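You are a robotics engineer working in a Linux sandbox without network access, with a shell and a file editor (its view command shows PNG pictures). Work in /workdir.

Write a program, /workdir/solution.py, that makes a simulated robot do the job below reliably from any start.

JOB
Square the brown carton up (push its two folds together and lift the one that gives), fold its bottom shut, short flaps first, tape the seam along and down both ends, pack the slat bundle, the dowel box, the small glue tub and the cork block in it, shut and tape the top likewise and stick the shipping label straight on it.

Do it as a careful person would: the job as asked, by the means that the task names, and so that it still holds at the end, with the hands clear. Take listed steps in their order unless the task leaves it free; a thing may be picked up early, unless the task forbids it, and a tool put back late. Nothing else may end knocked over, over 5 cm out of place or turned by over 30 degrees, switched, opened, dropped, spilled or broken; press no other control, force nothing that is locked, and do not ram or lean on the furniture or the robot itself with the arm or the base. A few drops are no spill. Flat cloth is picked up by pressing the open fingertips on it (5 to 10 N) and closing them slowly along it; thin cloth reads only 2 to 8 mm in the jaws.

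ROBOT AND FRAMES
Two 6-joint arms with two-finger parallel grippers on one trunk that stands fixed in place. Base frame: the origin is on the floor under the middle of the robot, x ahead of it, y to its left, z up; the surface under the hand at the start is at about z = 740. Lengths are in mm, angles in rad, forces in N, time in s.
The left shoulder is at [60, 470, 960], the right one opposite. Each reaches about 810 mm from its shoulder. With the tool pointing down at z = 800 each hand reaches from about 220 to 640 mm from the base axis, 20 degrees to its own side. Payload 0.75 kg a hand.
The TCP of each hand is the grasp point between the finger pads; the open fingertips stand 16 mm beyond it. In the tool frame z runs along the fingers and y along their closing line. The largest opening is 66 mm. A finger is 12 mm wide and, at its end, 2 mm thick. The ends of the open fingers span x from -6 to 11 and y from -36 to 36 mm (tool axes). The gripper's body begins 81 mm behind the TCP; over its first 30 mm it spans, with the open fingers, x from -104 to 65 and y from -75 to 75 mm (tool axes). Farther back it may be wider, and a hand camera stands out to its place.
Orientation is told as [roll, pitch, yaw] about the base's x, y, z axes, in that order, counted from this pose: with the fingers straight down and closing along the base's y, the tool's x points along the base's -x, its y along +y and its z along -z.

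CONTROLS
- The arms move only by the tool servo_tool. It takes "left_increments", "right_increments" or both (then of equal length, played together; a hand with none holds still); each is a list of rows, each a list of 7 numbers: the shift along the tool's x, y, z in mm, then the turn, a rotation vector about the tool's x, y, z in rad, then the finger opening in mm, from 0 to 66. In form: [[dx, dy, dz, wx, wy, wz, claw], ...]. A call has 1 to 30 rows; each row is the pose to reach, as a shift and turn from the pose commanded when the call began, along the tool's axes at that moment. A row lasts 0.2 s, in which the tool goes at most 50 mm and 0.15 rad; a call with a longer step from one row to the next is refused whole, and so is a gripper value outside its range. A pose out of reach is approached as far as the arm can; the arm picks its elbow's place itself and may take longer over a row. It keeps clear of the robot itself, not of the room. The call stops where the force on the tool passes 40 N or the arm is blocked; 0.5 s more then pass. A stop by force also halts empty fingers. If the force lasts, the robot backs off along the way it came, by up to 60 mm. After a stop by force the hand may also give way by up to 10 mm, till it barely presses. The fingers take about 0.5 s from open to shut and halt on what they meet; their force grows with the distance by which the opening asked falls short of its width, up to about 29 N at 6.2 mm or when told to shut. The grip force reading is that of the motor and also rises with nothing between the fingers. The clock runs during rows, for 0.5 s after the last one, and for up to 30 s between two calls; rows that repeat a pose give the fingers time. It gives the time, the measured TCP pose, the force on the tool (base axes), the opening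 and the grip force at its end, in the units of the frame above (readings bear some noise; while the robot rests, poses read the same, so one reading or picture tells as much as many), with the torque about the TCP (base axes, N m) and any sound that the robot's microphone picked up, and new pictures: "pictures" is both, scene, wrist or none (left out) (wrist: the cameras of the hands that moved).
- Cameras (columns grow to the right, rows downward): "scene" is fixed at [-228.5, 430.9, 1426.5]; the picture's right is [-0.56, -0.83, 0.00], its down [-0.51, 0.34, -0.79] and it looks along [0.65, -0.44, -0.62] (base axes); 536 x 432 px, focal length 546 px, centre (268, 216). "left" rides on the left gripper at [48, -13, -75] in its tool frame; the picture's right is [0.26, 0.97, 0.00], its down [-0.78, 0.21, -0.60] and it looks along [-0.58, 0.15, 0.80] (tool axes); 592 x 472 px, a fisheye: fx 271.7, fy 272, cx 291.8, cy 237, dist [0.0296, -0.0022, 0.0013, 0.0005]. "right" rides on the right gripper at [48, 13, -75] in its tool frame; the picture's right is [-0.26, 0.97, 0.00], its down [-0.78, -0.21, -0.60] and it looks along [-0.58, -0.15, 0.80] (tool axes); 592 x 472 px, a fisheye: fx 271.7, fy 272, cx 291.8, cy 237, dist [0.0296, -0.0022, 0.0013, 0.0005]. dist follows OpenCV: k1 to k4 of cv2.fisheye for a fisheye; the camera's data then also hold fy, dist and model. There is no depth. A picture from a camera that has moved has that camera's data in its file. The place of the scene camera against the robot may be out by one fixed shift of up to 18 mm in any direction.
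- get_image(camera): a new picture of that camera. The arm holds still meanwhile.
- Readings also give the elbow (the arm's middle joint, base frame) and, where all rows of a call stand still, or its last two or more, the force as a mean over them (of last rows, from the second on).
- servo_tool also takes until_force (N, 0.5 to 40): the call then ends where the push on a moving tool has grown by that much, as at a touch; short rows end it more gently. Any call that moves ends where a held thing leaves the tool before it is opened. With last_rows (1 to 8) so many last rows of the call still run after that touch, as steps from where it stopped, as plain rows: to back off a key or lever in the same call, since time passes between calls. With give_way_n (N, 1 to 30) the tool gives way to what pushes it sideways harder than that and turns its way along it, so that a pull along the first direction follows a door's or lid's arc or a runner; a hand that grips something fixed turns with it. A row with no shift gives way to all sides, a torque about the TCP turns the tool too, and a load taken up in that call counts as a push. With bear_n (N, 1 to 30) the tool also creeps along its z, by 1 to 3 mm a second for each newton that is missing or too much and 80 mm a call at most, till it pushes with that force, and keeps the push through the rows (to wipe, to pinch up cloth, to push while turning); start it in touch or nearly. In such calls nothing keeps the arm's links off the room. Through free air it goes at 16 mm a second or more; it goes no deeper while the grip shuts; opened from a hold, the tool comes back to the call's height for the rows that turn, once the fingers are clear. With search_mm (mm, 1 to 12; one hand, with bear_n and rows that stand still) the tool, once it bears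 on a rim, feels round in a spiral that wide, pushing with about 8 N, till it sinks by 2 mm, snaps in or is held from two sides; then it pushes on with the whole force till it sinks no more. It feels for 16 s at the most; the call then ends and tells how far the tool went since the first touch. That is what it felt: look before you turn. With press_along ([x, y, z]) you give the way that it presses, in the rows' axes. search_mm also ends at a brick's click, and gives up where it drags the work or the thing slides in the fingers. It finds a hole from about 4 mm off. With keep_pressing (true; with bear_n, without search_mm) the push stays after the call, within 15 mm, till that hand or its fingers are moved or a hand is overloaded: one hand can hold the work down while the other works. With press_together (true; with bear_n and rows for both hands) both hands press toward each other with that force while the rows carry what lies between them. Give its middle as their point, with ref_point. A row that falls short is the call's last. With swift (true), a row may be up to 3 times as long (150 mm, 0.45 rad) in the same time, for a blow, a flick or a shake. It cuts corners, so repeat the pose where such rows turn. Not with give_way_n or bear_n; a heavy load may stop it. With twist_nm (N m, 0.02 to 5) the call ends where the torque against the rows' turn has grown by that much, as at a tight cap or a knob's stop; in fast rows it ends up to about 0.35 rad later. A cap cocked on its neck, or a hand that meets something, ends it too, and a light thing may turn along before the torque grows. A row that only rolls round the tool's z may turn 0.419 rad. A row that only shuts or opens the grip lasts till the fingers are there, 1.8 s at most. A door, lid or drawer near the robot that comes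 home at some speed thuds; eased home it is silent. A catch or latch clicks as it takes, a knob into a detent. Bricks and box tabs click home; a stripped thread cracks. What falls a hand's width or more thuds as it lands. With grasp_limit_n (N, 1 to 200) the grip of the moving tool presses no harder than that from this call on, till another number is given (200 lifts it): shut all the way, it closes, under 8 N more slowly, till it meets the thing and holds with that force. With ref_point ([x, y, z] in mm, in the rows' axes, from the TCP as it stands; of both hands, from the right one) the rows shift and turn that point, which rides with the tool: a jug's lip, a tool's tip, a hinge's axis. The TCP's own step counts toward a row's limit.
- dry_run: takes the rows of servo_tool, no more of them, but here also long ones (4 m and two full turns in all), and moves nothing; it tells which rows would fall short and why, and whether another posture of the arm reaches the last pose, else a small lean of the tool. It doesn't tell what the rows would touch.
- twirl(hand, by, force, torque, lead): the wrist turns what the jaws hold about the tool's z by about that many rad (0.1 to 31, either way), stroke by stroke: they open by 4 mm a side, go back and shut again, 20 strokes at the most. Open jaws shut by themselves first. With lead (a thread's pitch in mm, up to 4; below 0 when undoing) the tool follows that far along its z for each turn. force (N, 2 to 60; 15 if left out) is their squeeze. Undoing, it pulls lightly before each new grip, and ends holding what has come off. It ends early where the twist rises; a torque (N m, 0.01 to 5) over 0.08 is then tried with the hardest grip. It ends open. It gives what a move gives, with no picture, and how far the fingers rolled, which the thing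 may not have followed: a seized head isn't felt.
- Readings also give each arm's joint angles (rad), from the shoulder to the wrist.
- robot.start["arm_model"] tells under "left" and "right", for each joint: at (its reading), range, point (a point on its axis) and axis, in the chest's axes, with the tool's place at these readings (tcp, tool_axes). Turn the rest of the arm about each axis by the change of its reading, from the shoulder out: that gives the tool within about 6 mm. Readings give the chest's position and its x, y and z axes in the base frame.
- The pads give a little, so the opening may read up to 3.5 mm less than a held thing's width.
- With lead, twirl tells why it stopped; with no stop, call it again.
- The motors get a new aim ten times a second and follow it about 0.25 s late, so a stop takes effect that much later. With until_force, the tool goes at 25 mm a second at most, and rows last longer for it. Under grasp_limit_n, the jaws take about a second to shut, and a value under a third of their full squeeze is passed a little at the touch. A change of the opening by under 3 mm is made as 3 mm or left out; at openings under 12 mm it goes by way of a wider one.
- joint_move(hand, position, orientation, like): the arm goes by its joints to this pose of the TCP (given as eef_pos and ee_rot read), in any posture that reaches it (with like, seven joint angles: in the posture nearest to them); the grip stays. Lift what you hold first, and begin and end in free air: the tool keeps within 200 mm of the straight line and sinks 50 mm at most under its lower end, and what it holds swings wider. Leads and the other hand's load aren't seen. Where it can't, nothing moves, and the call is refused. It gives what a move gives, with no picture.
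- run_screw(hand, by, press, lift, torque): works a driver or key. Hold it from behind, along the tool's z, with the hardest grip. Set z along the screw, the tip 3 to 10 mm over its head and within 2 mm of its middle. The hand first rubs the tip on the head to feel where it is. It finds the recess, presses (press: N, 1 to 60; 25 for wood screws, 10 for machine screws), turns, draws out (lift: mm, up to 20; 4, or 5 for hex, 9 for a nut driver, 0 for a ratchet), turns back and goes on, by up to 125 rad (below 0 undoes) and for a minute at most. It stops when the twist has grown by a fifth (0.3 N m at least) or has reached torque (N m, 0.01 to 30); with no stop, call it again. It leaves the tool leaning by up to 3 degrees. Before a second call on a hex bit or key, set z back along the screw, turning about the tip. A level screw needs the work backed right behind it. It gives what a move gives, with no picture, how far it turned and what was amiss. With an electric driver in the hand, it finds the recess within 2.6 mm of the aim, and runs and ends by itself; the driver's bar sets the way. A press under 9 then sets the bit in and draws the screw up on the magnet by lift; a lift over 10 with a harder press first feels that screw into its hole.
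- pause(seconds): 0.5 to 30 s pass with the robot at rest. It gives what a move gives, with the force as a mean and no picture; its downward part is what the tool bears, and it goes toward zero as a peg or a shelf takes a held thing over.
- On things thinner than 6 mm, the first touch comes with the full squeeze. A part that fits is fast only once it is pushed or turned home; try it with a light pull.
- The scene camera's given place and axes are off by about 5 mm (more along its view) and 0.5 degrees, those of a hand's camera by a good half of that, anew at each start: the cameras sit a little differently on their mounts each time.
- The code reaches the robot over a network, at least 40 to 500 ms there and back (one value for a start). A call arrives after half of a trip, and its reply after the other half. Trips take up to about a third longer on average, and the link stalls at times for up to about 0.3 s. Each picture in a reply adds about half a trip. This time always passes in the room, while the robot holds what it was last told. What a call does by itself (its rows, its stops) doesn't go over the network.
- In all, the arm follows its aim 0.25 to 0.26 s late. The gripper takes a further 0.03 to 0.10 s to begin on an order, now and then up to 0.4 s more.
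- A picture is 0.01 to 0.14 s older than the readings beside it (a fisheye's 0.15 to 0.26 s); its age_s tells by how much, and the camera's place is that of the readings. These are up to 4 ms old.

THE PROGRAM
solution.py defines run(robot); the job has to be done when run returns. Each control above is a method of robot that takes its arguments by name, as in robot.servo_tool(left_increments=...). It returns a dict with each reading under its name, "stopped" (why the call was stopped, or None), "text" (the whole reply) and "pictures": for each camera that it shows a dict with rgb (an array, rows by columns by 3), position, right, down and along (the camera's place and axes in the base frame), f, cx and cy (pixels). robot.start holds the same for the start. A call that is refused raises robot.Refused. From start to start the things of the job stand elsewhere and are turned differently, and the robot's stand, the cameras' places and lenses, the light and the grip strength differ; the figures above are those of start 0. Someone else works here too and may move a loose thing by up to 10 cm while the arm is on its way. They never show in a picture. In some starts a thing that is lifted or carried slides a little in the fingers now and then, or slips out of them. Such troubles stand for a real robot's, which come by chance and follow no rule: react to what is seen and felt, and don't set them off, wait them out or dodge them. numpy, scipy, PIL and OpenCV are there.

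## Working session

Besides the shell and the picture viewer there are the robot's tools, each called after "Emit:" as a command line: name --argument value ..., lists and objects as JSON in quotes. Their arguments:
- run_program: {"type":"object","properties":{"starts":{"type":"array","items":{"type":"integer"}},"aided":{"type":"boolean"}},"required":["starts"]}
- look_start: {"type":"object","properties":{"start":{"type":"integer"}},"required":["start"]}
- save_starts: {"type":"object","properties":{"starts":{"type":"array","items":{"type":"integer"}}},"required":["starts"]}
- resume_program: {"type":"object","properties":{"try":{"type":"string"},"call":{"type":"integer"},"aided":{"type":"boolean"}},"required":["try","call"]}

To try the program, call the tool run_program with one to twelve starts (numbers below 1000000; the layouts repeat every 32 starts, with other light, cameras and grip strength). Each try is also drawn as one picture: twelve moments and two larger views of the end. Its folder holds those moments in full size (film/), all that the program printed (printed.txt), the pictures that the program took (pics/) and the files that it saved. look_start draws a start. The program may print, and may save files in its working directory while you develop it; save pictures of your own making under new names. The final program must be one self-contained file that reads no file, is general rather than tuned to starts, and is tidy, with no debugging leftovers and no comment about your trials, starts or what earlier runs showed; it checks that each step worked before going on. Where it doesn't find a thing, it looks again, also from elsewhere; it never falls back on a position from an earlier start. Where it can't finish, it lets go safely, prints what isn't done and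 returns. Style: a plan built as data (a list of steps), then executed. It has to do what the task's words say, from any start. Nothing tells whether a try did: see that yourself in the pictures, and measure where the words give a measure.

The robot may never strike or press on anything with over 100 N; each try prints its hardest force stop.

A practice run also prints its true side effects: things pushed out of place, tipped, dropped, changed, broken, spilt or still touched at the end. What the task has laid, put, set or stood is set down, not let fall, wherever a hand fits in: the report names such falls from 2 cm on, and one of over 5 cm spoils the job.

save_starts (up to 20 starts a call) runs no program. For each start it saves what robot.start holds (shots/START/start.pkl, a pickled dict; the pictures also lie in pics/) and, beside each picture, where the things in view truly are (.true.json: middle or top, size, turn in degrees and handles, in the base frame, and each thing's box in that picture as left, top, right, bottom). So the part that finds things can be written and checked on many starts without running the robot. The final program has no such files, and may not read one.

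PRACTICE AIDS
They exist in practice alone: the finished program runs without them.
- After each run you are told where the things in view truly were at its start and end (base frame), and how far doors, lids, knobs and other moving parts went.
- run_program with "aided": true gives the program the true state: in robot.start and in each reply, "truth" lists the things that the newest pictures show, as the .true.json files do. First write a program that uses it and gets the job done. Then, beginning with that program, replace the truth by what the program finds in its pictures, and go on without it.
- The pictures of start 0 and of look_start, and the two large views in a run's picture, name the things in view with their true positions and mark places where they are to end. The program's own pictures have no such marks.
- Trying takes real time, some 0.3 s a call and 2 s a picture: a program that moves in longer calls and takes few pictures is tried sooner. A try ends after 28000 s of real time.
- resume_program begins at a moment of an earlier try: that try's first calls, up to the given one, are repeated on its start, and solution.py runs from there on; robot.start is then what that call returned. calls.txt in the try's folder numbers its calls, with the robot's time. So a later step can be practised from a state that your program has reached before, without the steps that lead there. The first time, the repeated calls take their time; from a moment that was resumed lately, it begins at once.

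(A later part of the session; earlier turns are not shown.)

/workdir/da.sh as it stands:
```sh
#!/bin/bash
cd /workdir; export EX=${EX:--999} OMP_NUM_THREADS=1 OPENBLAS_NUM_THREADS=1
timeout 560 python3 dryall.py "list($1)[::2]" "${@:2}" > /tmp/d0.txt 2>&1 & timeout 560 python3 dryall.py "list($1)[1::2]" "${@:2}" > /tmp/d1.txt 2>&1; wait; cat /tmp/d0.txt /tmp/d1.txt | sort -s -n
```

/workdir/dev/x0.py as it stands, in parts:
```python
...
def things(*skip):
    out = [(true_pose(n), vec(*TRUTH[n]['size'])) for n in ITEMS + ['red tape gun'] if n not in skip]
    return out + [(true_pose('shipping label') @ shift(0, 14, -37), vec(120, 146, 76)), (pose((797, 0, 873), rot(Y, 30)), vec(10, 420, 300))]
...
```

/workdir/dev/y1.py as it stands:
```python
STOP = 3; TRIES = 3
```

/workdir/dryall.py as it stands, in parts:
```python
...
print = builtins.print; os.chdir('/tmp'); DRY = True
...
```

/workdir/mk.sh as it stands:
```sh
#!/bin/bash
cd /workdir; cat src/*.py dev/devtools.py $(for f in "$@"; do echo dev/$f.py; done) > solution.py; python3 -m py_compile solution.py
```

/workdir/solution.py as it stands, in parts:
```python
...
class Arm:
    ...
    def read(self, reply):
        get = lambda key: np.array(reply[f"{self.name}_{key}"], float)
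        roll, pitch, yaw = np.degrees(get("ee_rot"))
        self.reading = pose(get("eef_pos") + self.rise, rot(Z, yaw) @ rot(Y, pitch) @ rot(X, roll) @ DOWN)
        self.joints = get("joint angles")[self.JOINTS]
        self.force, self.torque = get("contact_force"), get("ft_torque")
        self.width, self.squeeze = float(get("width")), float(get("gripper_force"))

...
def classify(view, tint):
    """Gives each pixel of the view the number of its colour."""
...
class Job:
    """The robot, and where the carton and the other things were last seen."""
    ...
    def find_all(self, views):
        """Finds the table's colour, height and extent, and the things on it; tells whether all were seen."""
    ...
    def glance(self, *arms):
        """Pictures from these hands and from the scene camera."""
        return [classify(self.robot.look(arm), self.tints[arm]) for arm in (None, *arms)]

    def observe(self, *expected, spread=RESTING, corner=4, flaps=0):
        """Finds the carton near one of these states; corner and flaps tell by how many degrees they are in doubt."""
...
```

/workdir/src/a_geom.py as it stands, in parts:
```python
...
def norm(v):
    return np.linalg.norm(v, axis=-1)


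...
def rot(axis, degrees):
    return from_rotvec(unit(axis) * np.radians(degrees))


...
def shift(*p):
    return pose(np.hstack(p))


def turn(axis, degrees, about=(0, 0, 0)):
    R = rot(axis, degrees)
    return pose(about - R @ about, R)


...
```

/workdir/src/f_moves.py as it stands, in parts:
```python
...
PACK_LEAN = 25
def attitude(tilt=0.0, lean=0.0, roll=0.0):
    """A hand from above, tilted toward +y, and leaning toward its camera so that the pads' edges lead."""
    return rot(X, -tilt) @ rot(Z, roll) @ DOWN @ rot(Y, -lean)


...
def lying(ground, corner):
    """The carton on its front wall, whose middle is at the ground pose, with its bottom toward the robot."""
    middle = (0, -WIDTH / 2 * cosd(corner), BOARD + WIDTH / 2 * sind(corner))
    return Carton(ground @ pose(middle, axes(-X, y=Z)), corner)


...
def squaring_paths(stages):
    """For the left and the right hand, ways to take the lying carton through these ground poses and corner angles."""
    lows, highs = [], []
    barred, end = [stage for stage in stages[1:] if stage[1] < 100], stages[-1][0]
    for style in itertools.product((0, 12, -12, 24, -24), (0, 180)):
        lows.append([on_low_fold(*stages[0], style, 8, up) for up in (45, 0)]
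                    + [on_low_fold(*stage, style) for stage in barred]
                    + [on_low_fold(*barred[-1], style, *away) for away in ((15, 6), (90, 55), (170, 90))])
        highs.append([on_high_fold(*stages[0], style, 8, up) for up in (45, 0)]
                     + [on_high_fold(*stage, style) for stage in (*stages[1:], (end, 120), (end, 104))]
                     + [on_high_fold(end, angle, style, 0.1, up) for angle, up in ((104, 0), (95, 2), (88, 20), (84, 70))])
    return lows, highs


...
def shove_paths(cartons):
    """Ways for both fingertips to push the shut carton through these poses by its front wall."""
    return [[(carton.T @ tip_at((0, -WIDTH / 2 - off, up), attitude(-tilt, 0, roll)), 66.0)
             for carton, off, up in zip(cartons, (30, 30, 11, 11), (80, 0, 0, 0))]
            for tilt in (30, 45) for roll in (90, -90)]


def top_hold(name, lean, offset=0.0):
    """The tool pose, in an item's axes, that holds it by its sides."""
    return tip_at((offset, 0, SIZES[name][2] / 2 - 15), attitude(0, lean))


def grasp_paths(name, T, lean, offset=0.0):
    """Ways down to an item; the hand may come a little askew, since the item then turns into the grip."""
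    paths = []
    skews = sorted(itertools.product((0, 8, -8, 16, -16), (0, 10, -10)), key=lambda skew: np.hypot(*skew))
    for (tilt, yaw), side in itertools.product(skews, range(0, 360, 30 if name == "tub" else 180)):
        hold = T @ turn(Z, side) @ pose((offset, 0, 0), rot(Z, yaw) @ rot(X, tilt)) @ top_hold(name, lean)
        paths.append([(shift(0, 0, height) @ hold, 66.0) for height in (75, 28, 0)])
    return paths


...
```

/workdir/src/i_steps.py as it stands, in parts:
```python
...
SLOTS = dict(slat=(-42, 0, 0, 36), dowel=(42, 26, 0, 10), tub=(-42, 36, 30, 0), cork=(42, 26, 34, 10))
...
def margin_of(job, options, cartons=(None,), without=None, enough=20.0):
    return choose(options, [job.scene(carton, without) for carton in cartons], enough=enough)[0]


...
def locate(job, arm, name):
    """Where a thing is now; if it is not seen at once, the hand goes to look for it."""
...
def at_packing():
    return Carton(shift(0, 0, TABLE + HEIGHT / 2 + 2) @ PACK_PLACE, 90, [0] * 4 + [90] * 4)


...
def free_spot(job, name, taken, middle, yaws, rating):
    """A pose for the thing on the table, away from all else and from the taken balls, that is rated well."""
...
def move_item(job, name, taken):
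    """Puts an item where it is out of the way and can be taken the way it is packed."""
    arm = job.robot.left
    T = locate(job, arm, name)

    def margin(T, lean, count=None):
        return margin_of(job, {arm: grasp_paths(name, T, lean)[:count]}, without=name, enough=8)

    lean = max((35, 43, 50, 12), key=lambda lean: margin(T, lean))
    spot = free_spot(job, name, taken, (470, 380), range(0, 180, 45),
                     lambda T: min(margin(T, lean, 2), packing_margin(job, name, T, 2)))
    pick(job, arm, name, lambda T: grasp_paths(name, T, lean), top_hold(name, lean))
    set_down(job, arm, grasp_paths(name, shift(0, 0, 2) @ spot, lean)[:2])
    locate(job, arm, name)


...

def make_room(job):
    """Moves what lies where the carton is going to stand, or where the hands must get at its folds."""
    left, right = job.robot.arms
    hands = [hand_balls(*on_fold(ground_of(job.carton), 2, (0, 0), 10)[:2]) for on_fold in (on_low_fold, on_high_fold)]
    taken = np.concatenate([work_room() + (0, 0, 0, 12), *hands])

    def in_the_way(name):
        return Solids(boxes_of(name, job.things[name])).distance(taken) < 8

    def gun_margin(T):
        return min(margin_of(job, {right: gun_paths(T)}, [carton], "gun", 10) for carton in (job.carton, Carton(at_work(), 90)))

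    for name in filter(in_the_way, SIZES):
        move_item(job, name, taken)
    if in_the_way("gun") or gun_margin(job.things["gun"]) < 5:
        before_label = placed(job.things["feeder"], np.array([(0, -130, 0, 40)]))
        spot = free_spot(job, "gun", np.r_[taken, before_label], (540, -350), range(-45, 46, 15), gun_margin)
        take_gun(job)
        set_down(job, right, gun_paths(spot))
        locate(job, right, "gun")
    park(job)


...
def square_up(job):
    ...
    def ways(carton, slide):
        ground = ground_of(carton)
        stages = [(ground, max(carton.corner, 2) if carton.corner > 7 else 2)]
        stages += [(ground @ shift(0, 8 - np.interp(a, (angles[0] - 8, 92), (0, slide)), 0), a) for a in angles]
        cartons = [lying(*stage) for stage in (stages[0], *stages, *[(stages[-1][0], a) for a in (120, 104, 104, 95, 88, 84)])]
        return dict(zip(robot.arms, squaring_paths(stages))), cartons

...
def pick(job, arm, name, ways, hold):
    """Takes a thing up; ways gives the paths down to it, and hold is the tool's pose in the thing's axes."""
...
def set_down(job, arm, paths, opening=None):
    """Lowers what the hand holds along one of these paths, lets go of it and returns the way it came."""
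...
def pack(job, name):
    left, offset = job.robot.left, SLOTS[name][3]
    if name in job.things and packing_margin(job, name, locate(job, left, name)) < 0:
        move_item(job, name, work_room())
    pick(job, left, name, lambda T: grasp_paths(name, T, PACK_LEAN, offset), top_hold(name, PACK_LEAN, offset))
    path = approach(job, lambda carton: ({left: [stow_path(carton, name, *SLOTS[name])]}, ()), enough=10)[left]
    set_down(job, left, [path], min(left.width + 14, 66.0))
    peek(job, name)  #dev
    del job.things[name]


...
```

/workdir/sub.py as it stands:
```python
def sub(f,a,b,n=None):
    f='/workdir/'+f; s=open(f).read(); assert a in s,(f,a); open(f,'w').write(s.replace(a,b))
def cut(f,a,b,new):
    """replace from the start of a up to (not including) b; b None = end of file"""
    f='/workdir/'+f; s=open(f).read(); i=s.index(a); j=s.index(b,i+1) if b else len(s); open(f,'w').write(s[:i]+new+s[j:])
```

```bash
cd /workdir && cat > /tmp/e.py <<'E'
from sub import *
sub('src/f_moves.py','attitude(-tilt, 0, roll)), 66.0)','rot(Y, spin) @ attitude(-tilt, 0, roll)), 66.0)')
sub('src/f_moves.py','for tilt in (30, 45) for roll in (90, -90)]','for spin, tilt, roll in itertools.product((0, 25, -25), (20, 32), (90, -90))]')
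E
./py /tmp/e.py; ./mk.sh rep y1; time ./da.sh 'range(32)' | sed 's/array//g; s/[][()]//g; s/\.,//g; s/slide //; s/  */ /g'
```

```text
0 |1: |2: 130 -1 19 |3: 6 16 18 15 6 20 20 |4: 8 11 |5: 10 0 0 |6: 10 3 3 |7: 10 6 6 |8: 10 4 4 |9: 20 6 5 16 20 20 7 20 20 |10: 8 |11: 10 20 18 19 18 |12:
1 |1: spot gun 9.1 505 -290 30 7 9 |2: 130 -1 19 |3: 6 16 18 15 7 20 20 |4: 10 11 |5: 10 0 0 |6: 10 3 3 |7: 5 6 6 |8: 9 4 4 |9: 20 6 5 16 20 20 7 20 20 |10: 10 |11: 9 20 20 19 18 |12: 19 7 9
2 |1: spot slat 8.0 435 415 45 10 10 spot gun 10.0 505 -290 -15 6 10 |2: 130 0 9 |3: 6 16 18 15 8 20 20 |4: 10 11 |5: 10 0 0 |6: 10 3 3 |7: 10 6 6 |8: 10 4 4 |9: 20 6 5 16 20 20 8 20 20 |10: 10 |11: 10 20 18 19 18 |12: 19 8 9
3 |1: spot gun 5.3 605 -265 0 7 10 |2: 130 0 18 |3: 6 16 18 15 7 20 20 |4: 10 11 |5: 10 0 0 |6: 10 3 3 |7: 10 6 6 |8: 10 4 4 |9: 20 6 5 16 20 20 7 20 20 |10: 10 |11: 10 20 18 19 18 |12: 19 7 10
4 |1: spot slat 8.0 560 290 45 10 10 |2: 130 0 13 |3: 6 16 18 15 6 20 20 |4: 10 11 |5: 10 0 0 |6: 10 3 3 |7: 10 6 6 |8: spot cork 8.0 460 390 45 -99 left -99, -99, -99, -99, -99, -99, -99, -99, -99, -99, -99, -99, -99, -99, -99, -99 None, None, None FAIL the hands cannot get there
5 |1: spot slat 8.0 585 465 90 10 10 spot gun 2.3 580 -190 30 7 6 |2: 130 0 19 |3: 6 16 18 15 2 20 20 |4: 5 11 |5: 10 0 0 |6: 10 3 3 |7: 10 6 6 |8: 9 4 4 |9: 20 6 5 16 20 20 3 20 20 |10: 5 |11: 10 20 18 19 18 |12: 19 3 10
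6 |1: spot slat 8.0 360 415 45 10 10 spot gun 2.1 680 -240 0 7 9 |2: 130 0 17 |3: 6 16 18 15 7 20 20 |4: 10 11 |5: 10 0 0 |6: 10 3 3 |7: 10 6 6 |8: 10 4 4 |9: 20 6 5 16 20 20 7 20 20 |10: 10 |11: 10 20 18 19 18 |12: 19 7 10
7 |1: spot gun 1.5 555 -240 15 7 9 |2: 130 0 19 |3: 6 16 18 15 7 20 20 |4: 10 11 |5: 9 0 0 |6: 10 3 3 |7: 10 6 6 |8: spot cork 8.0 460 390 45 8 10 10 4 4 |9: 20 6 5 16 20 20 7 20 20 |10: 10 |11: 10 20 14 19 18 |12: 19 7 10
8 |1: |2: 130 -4 FAIL the hands cannot get there
9 |1: spot slat 8.0 410 240 0 10 10 spot gun 10.0 580 -390 -15 6 10 |2: 90 -1 19 |3: 6 16 18 15 7 20 20 |4: 10 11 |5: 10 0 0 |6: 10 3 3 |7: 10 6 6 |8: 10 4 4 |9: 20 6 5 16 20 20 7 20 20 |10: 10 |11: 10 20 18 19 18 |12: 19 7 9
10 |1: spot gun 10.0 530 -290 -15 6 10 |2: 130 0 5 |3: 6 16 18 15 8 20 20 |4: 10 11 |5: 10 0 0 |6: 10 3 3 |7: 10 6 6 |8: 10 4 4 |9: 20 6 5 16 20 20 8 20 20 |10: 10 |11: 10 20 15 19 18 |12: 19 8 9
11 |1: spot slat 8.0 360 265 45 10 10 spot gun 9.5 605 -340 -15 6 10 |2: 130 0 19 |3: 6 16 18 15 7 20 20 |4: 10 11 |5: 10 0 0 |6: 10 3 3 |7: 10 6 6 |8: spot cork 8.0 485 315 0 -99 left -99, -99, -99, -99, -99, -99, -99, -99, -99, -99, -99, -99, -99, -99, -99, -99 None, None, None FAIL the hands cannot get there
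12 |1: |2: 130 0 19 |3: 6 16 18 15 6 20 20 |4: 10 11 |5: spot slat 8.0 610 240 45 7 10 10 0 0 |6: 10 3 3 |7: 10 6 6 |8: 10 4 4 |9: 20 6 5 16 20 20 7 20 20 |10: 10 |11: 10 20 18 19 18 |12:
13 |1: spot slat 7.0 610 215 90 10 9 spot gun 10.0 630 -265 0 7 10 |2: 130 0 13 |3: 6 16 18 15 7 20 20 |4: 10 11 |5: 10 0 0 |6: 10 3 3 |7: 10 6 6 |8: 10 4 4 |9: 20 6 5 16 20 20 7 20 20 |10: 10 |11: 10 20 15 19 18 |12: 19 7 10
14 |1: |2: 130 0 19 |3: 6 16 18 15 7 20 20 |4: 9 11 |5: 10 0 0 |6: 10 3 3 |7: 10 6 6 |8: 8 4 4 |9: 20 6 5 16 20 20 7 20 20 |10: 9 |11: 10 20 18 19 18 |12:
15 |1: spot gun 9.7 555 -290 -15 7 10 |2: 130 0 19 |3: 6 16 18 15 7 20 20 |4: 10 11 |5: 10 0 0 |6: 10 3 3 |7: 6 6 6 |8: 10 4 4 |9: 20 6 5 16 20 20 7 20 20 |10: 8 |11: 10 20 14 19 18 |12: 19 7 9
16 |1: spot dowel 8.0 485 365 90 10 10 spot gun 10.0 655 -265 45 7 10 |2: 130 0 5 |3: 6 16 18 15 7 20 20 |4: 10 11 |5: 10 0 0 |6: 10 3 3 |7: 10 6 6 |8: 10 4 4 |9: 20 6 5 16 20 20 7 20 20 |10: 10 |11: 10 20 18 19 18 |12: 19 7 10
17 |1: spot gun 10.0 605 -290 0 7 10 |2: 130 -1 16 |3: 6 16 18 15 7 20 20 |4: 10 11 |5: 9 0 0 |6: 10 3 3 |7: 10 6 6 |8: 10 4 4 |9: 20 6 5 16 20 20 7 20 20 |10: 10 |11: 10 20 19 19 18 |12: 19 7 10
18 |1: spot slat 8.0 610 415 45 10 10 spot gun 8.5 655 -190 0 7 10 |2: 130 0 19 |3: 6 16 18 15 7 20 20 |4: 7 11 |5: 10 0 0 |6: 10 3 3 |7: 10 6 6 |8: 10 4 4 |9: 20 6 5 16 20 20 7 20 20 |10: 9 |11: 10 20 18 19 18 |12: 19 7 10
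19 |1: spot tub 8.0 585 240 0 10 10 |2: 130 0 5 |3: 6 16 18 15 6 20 20 |4: 8 11 |5: 10 0 0 |6: 10 3 3 |7: 10 6 6 |8: 10 4 4 |9: 20 6 5 16 20 20 7 20 20 |10: 8 |11: 10 20 20 19 18 |12:
20 |1: |2: 130 0 5 |3: 6 16 18 15 7 20 20 |4: 10 11 |5: 10 0 0 |6: 10 3 3 |7: 10 6 6 |8: 10 4 4 |9: 20 6 5 16 20 20 7 20 20 |10: 10 |11: 10 20 18 19 18 |12:
21 |1: spot slat 2.5 460 265 90 10 10 |2: 130 0 19 |3: 6 16 18 15 6 20 20 |4: 8 11 |5: 10 0 0 |6: 10 3 3 |7: 10 6 6 |8: 10 4 4 |9: 20 6 5 16 20 20 7 20 20 |10: 8 |11: 9 20 20 19 18 |12:
22 |1: spot tub 8.0 560 340 90 10 10 spot gun 0.8 580 -265 -15 7 10 |2: 130 0 19 |3: 6 16 18 15 4 20 20 |4: 5 11 |5: 10 0 0 |6: 10 3 3 |7: 10 6 6 |8: 10 4 4 |9: 20 6 5 16 20 20 3 20 20 |10: 4 |11: 10 20 14 19 18 |12: 19 8 10
23 |1: spot tub 8.0 485 340 45 10 10 |2: 130 -1 5 |3: 6 16 18 15 6 20 20 |4: 10 11 |5: 10 0 0 |6: 10 3 3 |7: 10 6 6 |8: 10 4 4 |9: 20 6 5 16 20 20 7 20 20 |10: 10 |11: 10 20 18 19 18 |12:
24 |1: spot gun 10.0 555 -340 -15 6 10 |2: 130 0 19 |3: 6 16 18 15 7 20 20 |4: 10 11 |5: 7 0 0 |6: 10 3 3 |7: 10 6 6 |8: 10 4 4 |9: 20 6 5 16 20 20 7 20 20 |10: 10 |11: 10 20 20 19 18 |12: 19 7 9
25 |1: |2: 130 -1 13 |3: 6 16 18 15 7 20 20 |4: 10 11 |5: 10 0 0 |6: 10 3 3 |7: 10 6 6 |8: 10 4 4 |9: 20 6 5 16 20 20 7 20 20 |10: 10 |11: 10 20 18 19 18 |12:
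26 |1: spot cork 8.0 610 365 45 10 10 |2: 130 -1 9 |3: 6 16 18 15 6 20 20 |4: 9 11 |5: 10 0 0 |6: 10 3 3 |7: 10 6 6 |8: 10 4 4 |9: 20 6 5 16 20 20 7 20 20 |10: 9 |11: 10 20 18 19 18 |12:
27 |1: spot gun 10.0 630 -240 0 7 10 |2: 130 0 16 |3: 6 16 18 15 7 20 20 |4: 10 11 |5: 8 0 0 |6: 9 3 3 |7: 10 6 6 |8: 10 4 4 |9: 20 6 5 16 20 20 7 20 20 |10: 10 |11: 10 20 18 19 18 |12: 19 7 10
28 |1: |2: 130 0 19 |3: 6 16 18 15 7 20 20 |4: 10 11 |5: 10 0 0 |6: 10 3 3 |7: 10 6 6 |8: 10 4 4 |9: 20 6 5 16 20 20 7 20 20 |10: 10 |11: 10 20 18 19 18 |12:
29 |1: spot dowel 5.8 610 140 135 10 9 |2: 130 0 18 |3: 6 16 18 15 6 20 20 |4: 8 11 |5: 10 0 0 |6: 10 3 3 |7: 10 6 6 |8: 10 4 4 |9: 20 6 5 16 20 20 7 20 20 |10: 8 |11: 10 20 20 19 18 |12:
30 |1: spot gun 10.0 555 -265 0 7 10 |2: 130 -1 19 |3: 6 16 18 15 7 20 20 |4: 10 11 |5: 10 0 0 |6: 10 3 3 |7: spot tub 8.0 460 390 45 10 10 10 6 6 |8: 10 4 4 |9: 20 6 5 16 20 20 7 20 20 |10: 10 |11: 10 20 14 19 18 |12: 19 7 9
31 |1: spot gun 10.0 580 -340 30 7 10 |2: 130 -1 16 |3: 6 16 18 15 7 20 20 |4: 10 11 |5: 10 0 0 |6: 10 3 3 |7: 10 6 6 |8: 10 4 4 |9: 20 6 5 16 20 20 7 20 20 |10: 10 |11: 9 20 20 19 18 |12: 19 7 10
real	3m33.192s
user	6m49.374s
sys	0m0.137s
```

```bash
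cd /workdir && cat > /tmp/e.py <<'E'
from sub import *
sub('src/f_moves.py','(0, 8, -8, 16, -16), (0, 10, -10)','(0, 8, -8, 16, -16, 23, -23), (0, 10, -10)')
sub('src/i_steps.py','max((35, 43, 50, 12)','max((35, 43, 50, 24, 12)')
cut('src/i_steps.py','        stages = [(ground, max(','        return dict(zip(robot.arms, squaring','''        stages = [(ground, carton.corner if carton.corner > 7 else 2)]
        stages += [(ground @ shift(0, 8 - np.interp(a, (angles[0] - 8, 92), (0, slide)), 0), a) for a in angles]
        cartons = [lying(ground, 84 if angle == 92 else angle) for ground, angle in (stages[0], *stages)]
        cartons += [lying(stages[-1][0], angle) for angle in (120, 104, 104, 95, 88, 84)]
''')
E
./py /tmp/e.py; ./mk.sh rep y1; V=1 ./da.sh '[4,11,7,8]' 2,8 | tr '\n' ' ' | sed 's/array//g; s/[][()]//g; s/\.,//g; s/slide //; s/  */ /g'
```

```text
|2: 130 pick -0.3 l0 r0 pick 12.7 l8 |8: pick 8.4 l34 pick 4.3 l0 pick 4.3 l0 |2: slide 130 pick -0.2 l0 r6 pick 19.4 l8 |8: pick 2.5 l33 pick 4.3 l0 pick 4.3 l0 |2: slide 130 pick -0.4 l0 r2 pick 18.8 l17 |8: pick 4.7 l35 pick 4.3 l0 pick 4.3 l0 |2: slide 130 pick -3.8 l2 r0 FAIL the hands cannot get there 4 7 8 11 
```

```bash
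cd /workdir && cat > /tmp/e.py <<'E'
from sub import *
sub('src/f_moves.py','def grasp_paths(name, T, lean, offset=0.0):','def grasp_paths(name, T, lean, askew, offset=0.0):')
sub('src/f_moves.py','the hand may come a little askew','the hand may come so many degrees askew')
cut('src/f_moves.py','    skews = sorted(','        hold = T @ turn(Z, side)','''    skews = itertools.product((0, 8, -8, 16, -16, 23, -23), (0, 10, -10))
    skews = sorted((skew for skew in skews if norm(skew) <= askew), key=norm)
    for (tilt, yaw), side in itertools.product(skews, range(0, 360, 30 if name == "tub" else 180)):
''')
f='src/i_steps.py'
cut(f,'    def margin(T, lean, count=None):','def make_room','''    def margin(T, lean, askew):
        return margin_of(job, {arm: grasp_paths(name, T, lean, askew)}, without=name, enough=8) - askew / 4

    lean, askew = max(itertools.product((35, 43, 50, 24, 12), (0, 13, 19, 26)), key=lambda style: margin(T, *style))
    print('  style', lean, askew)  #dev
    spot = free_spot(job, name, taken, (470, 380), range(0, 180, 45),
                     lambda T: min(margin(T, lean, 0), packing_margin(job, name, T, 0)))
    pick(job, arm, name, lambda T: grasp_paths(name, T, lean, askew), top_hold(name, lean))
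    set_down(job, arm, grasp_paths(name, shift(0, 0, 2) @ spot, lean, 0))
    locate(job, arm, name)


def packing_margin(job, name, T, askew):
    paths = grasp_paths(name, T, PACK_LEAN, askew, SLOTS[name][3])
    return margin_of(job, {job.robot.left: paths}, [at_packing()], name, enough=8)


''')
sub(f,'locate(job, left, name)) < 0','locate(job, left, name), 13) < 2')
sub(f,'grasp_paths(name, T, PACK_LEAN, offset)','grasp_paths(name, T, PACK_LEAN, 13, offset)')
E
./py /tmp/e.py; ./mk.sh rep y1; ./da.sh '[4,11,7]' 8 | sed 's/array//g; s/[][()]//g; s/\.,//g; s/  */ /g';  V=1 EX=0 ./da.sh '[8]' 2
```

```text
4 |8: style 12 26 spot cork 8.0 460 390 45 9 10 10 4 4
7 |8: style 43 13 spot cork 8.0 460 390 45 7 10 10 4 4
11 |8: style 24 26 spot cork 8.0 485 315 0 5 10 10 4 4
|2:
  slide 130
  pick -3.8 l2 r0
left [-99, -99, -3, -99, -99, -3, -8, -99, -99, -8]
  ease [40, 29, 29, 29, 28, 25, 23, 20, 18, 21, 35, 40]
  dist [56, 16, 19, 21, 29, 33, 27, 19, 17, -4, 49, 69]
  ball -4 9 [479.  83. 865.  12.] [ 15. -64. -93.]
right [22, 22, 8, 38, 38, 8, 7, 19, 20, 8]
  ease [43, 37, 40, 41, 43, 44, 44, 43, 42, 40, 39, 38, 36, 39, 40, 40, 42, 45, 53]
  dist [81, 43, 81, 88, 88, 88, 88, 89, 78, 89, 89, 89, 88, 89, 89, 89, 91, 106, 147]
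  ball 43 1 [ 489. -254.  861.   21.] [ -77.   -7. -112.]
  hands [306, 306, 291, 280, 261, 248, 234, 219, 199, 180, 214, 257]
FAIL the hands cannot get there
8
```

```bash
cd /workdir && cat > /tmp/e.py <<'E'
from sub import *
sub('src/f_moves.py','((15, 6), (90, 55), (170, 90))','((45, 18), (100, 55), (170, 90))')
cut('src/i_steps.py','        cartons = [lying(ground, 84 if','        cartons += [lying','        cartons = [lying(*stage) for stage in (stages[0], *stages)]\n')
E
./py /tmp/e.py; echo "STOP = 99; TRIES = 2" > dev/y1.py; ./mk.sh rep y1; ./da.sh 'range(32)' 1,2 | sed 's/|1.*|2//; s/slide //; s/  */ /g' | tr '\n' ';'
cat > /tmp/t.py <<'E'
import sys; sys.argv=['','[]']
exec(open('/workdir/solution.py').read()); import builtins; print=builtins.print
for s in (2,5):
    d=pickle.load(open(f'/workdir/shots/{s}/start.pkl','rb')); job=Job(type('L',(),dict(start=d))); vs=[]; later=[]
    for k,c,e in pickle.load(open(f'/workdir/runs/082_start{s}/log.pkl','rb')):
        if k=='view':
            v=object.__new__(View); v.__dict__.update(e); v.arm=getattr(job.robot,v.name,None); (vs if v.step=='survey' else later).append(v)
    TRUTH.update(vs[-1].truth); t=time.time(); print(job.find_all(vs),time.time()-t)
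    job.glance=lambda *a:[classify(v,job.tints[v.arm]) for v in later[:3]]
    TRUTH.update(later[2].truth); DEV['calls']=0
    for n in job.things: 
        if n!='leaflet': job.things[n]=shift(50,60,0)@job.things[n]@turn(Z,20); job.spot(n,job.glance())
    print(time.time()-t); job.observe(); print(time.time()-t); job.carton.T=shift(50,60,0)@job.carton.T; job.observe(); print(time.time()-t)
E
python3 /tmp/t.py
```

```text
0 : 130 12 19;1 : 130 10 19;2 : 130 15 9;3 : 130 15 18;4 : 130 15 13;5 : 130 14 19;6 : 130 15 17;7 : 130 15 19;8 : 130 10 19;9 : 130 10 19;10 : 130 15 5;11 : 130 15 19;12 : 130 13 19;13 : 130 15 13;14 : 130 15 19;15 : 130 15 19;16 : 130 15 5;17 : 130 10 16;18 : 130 15 19;19 : 130 15 5;20 : 130 15 5;21 : 130 15 19;22 : 130 15 19;23 : 130 15 5;24 : 130 15 19;25 : 130 15 13;26 : 130 10 9;27 : 130 14 16;28 : 130 15 19;29 : 130 15 18;30 : 130 14 19;31 : 130 10 16;  F leaflet 0.47  F carton 0.57  F gun 0.73  F feeder 0.33  F slat 0.56  F dowel 0.39  F tub 0.75  F cork 0.66
  rise -4.8
  found gun 0.9 feeder 0.6 slat 2.7 dowel 9.6 tub 3.2 cork 2.5
True 9.17549991607666
  L#0 gun 118 0.74 522 -216 770 y20 e 1 -11 1 y0
  L#0 feeder -8 0.27 409 -478 815 y-31 e 7 -46 0 y84
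  L#0 slat 45 0.49 392 323 761 y-42 e 1 -2 6 y-1
  L#0 dowel 58 0.75 335 502 761 y-51 e 2 -2 4 y-2
  L#0 tub 21 0.69 598 430 757 y-153 e 4 -6 0 y0
  L#0 cork 3 0.33 549 257 755 y172 e 6 14 1 y-1
11.748993396759033
  C#0 135 0.45 386 21 751 y-103 c2 [1 0 0 0] TRUE 388 23 746 y-103 c2 [0 0 0 0] 0 0 0 0 a1
18.952213287353516
  C#0 144 0.45 386 21 751 y-103 c2 [1 0 1 0] TRUE 388 23 746 y-103 c2 [0 0 0 0] 0 0 0 0 a1
26.196497917175293
  F leaflet 0.46  F carton 0.62  F gun 0.78  F feeder 0.42  F slat 0.55  F dowel 0.72  F tub 0.77  F cork 0.68
  rise 5.1
  found gun 0.9 feeder 1.1 slat 0.8 dowel 0.5 tub 0.6 cork 1.1
True 8.386261940002441
  L#0 gun 104 0.69 610 -195 762 y5 e 2 1 -7 y0
  L#0 feeder 13 0.45 609 -348 811 y-92 e -2 -1 -4 y0
  L#0 slat -12 0.22 465 386 754 y122 e 4 -10 -1 y-55
  L#0 dowel 12 0.46 413 505 754 y-90 e -1 -1 -3 y-4
  L#0 tub 15 0.49 686 238 757 y-172 e -6 -6 0 y-0
  L#0 cork -9 0.27 669 402 755 y-121 e -8 -29 1 y-20
10.843796491622925
  C#0 170 0.51 459 164 743 y-76 c2 [1 0 -1 0] e3.4
12.311362266540527
  C#0 174 0.51 460 164 743 y-76 c2 [1 0 -2 -1] e3.5
18.781073331832886
```

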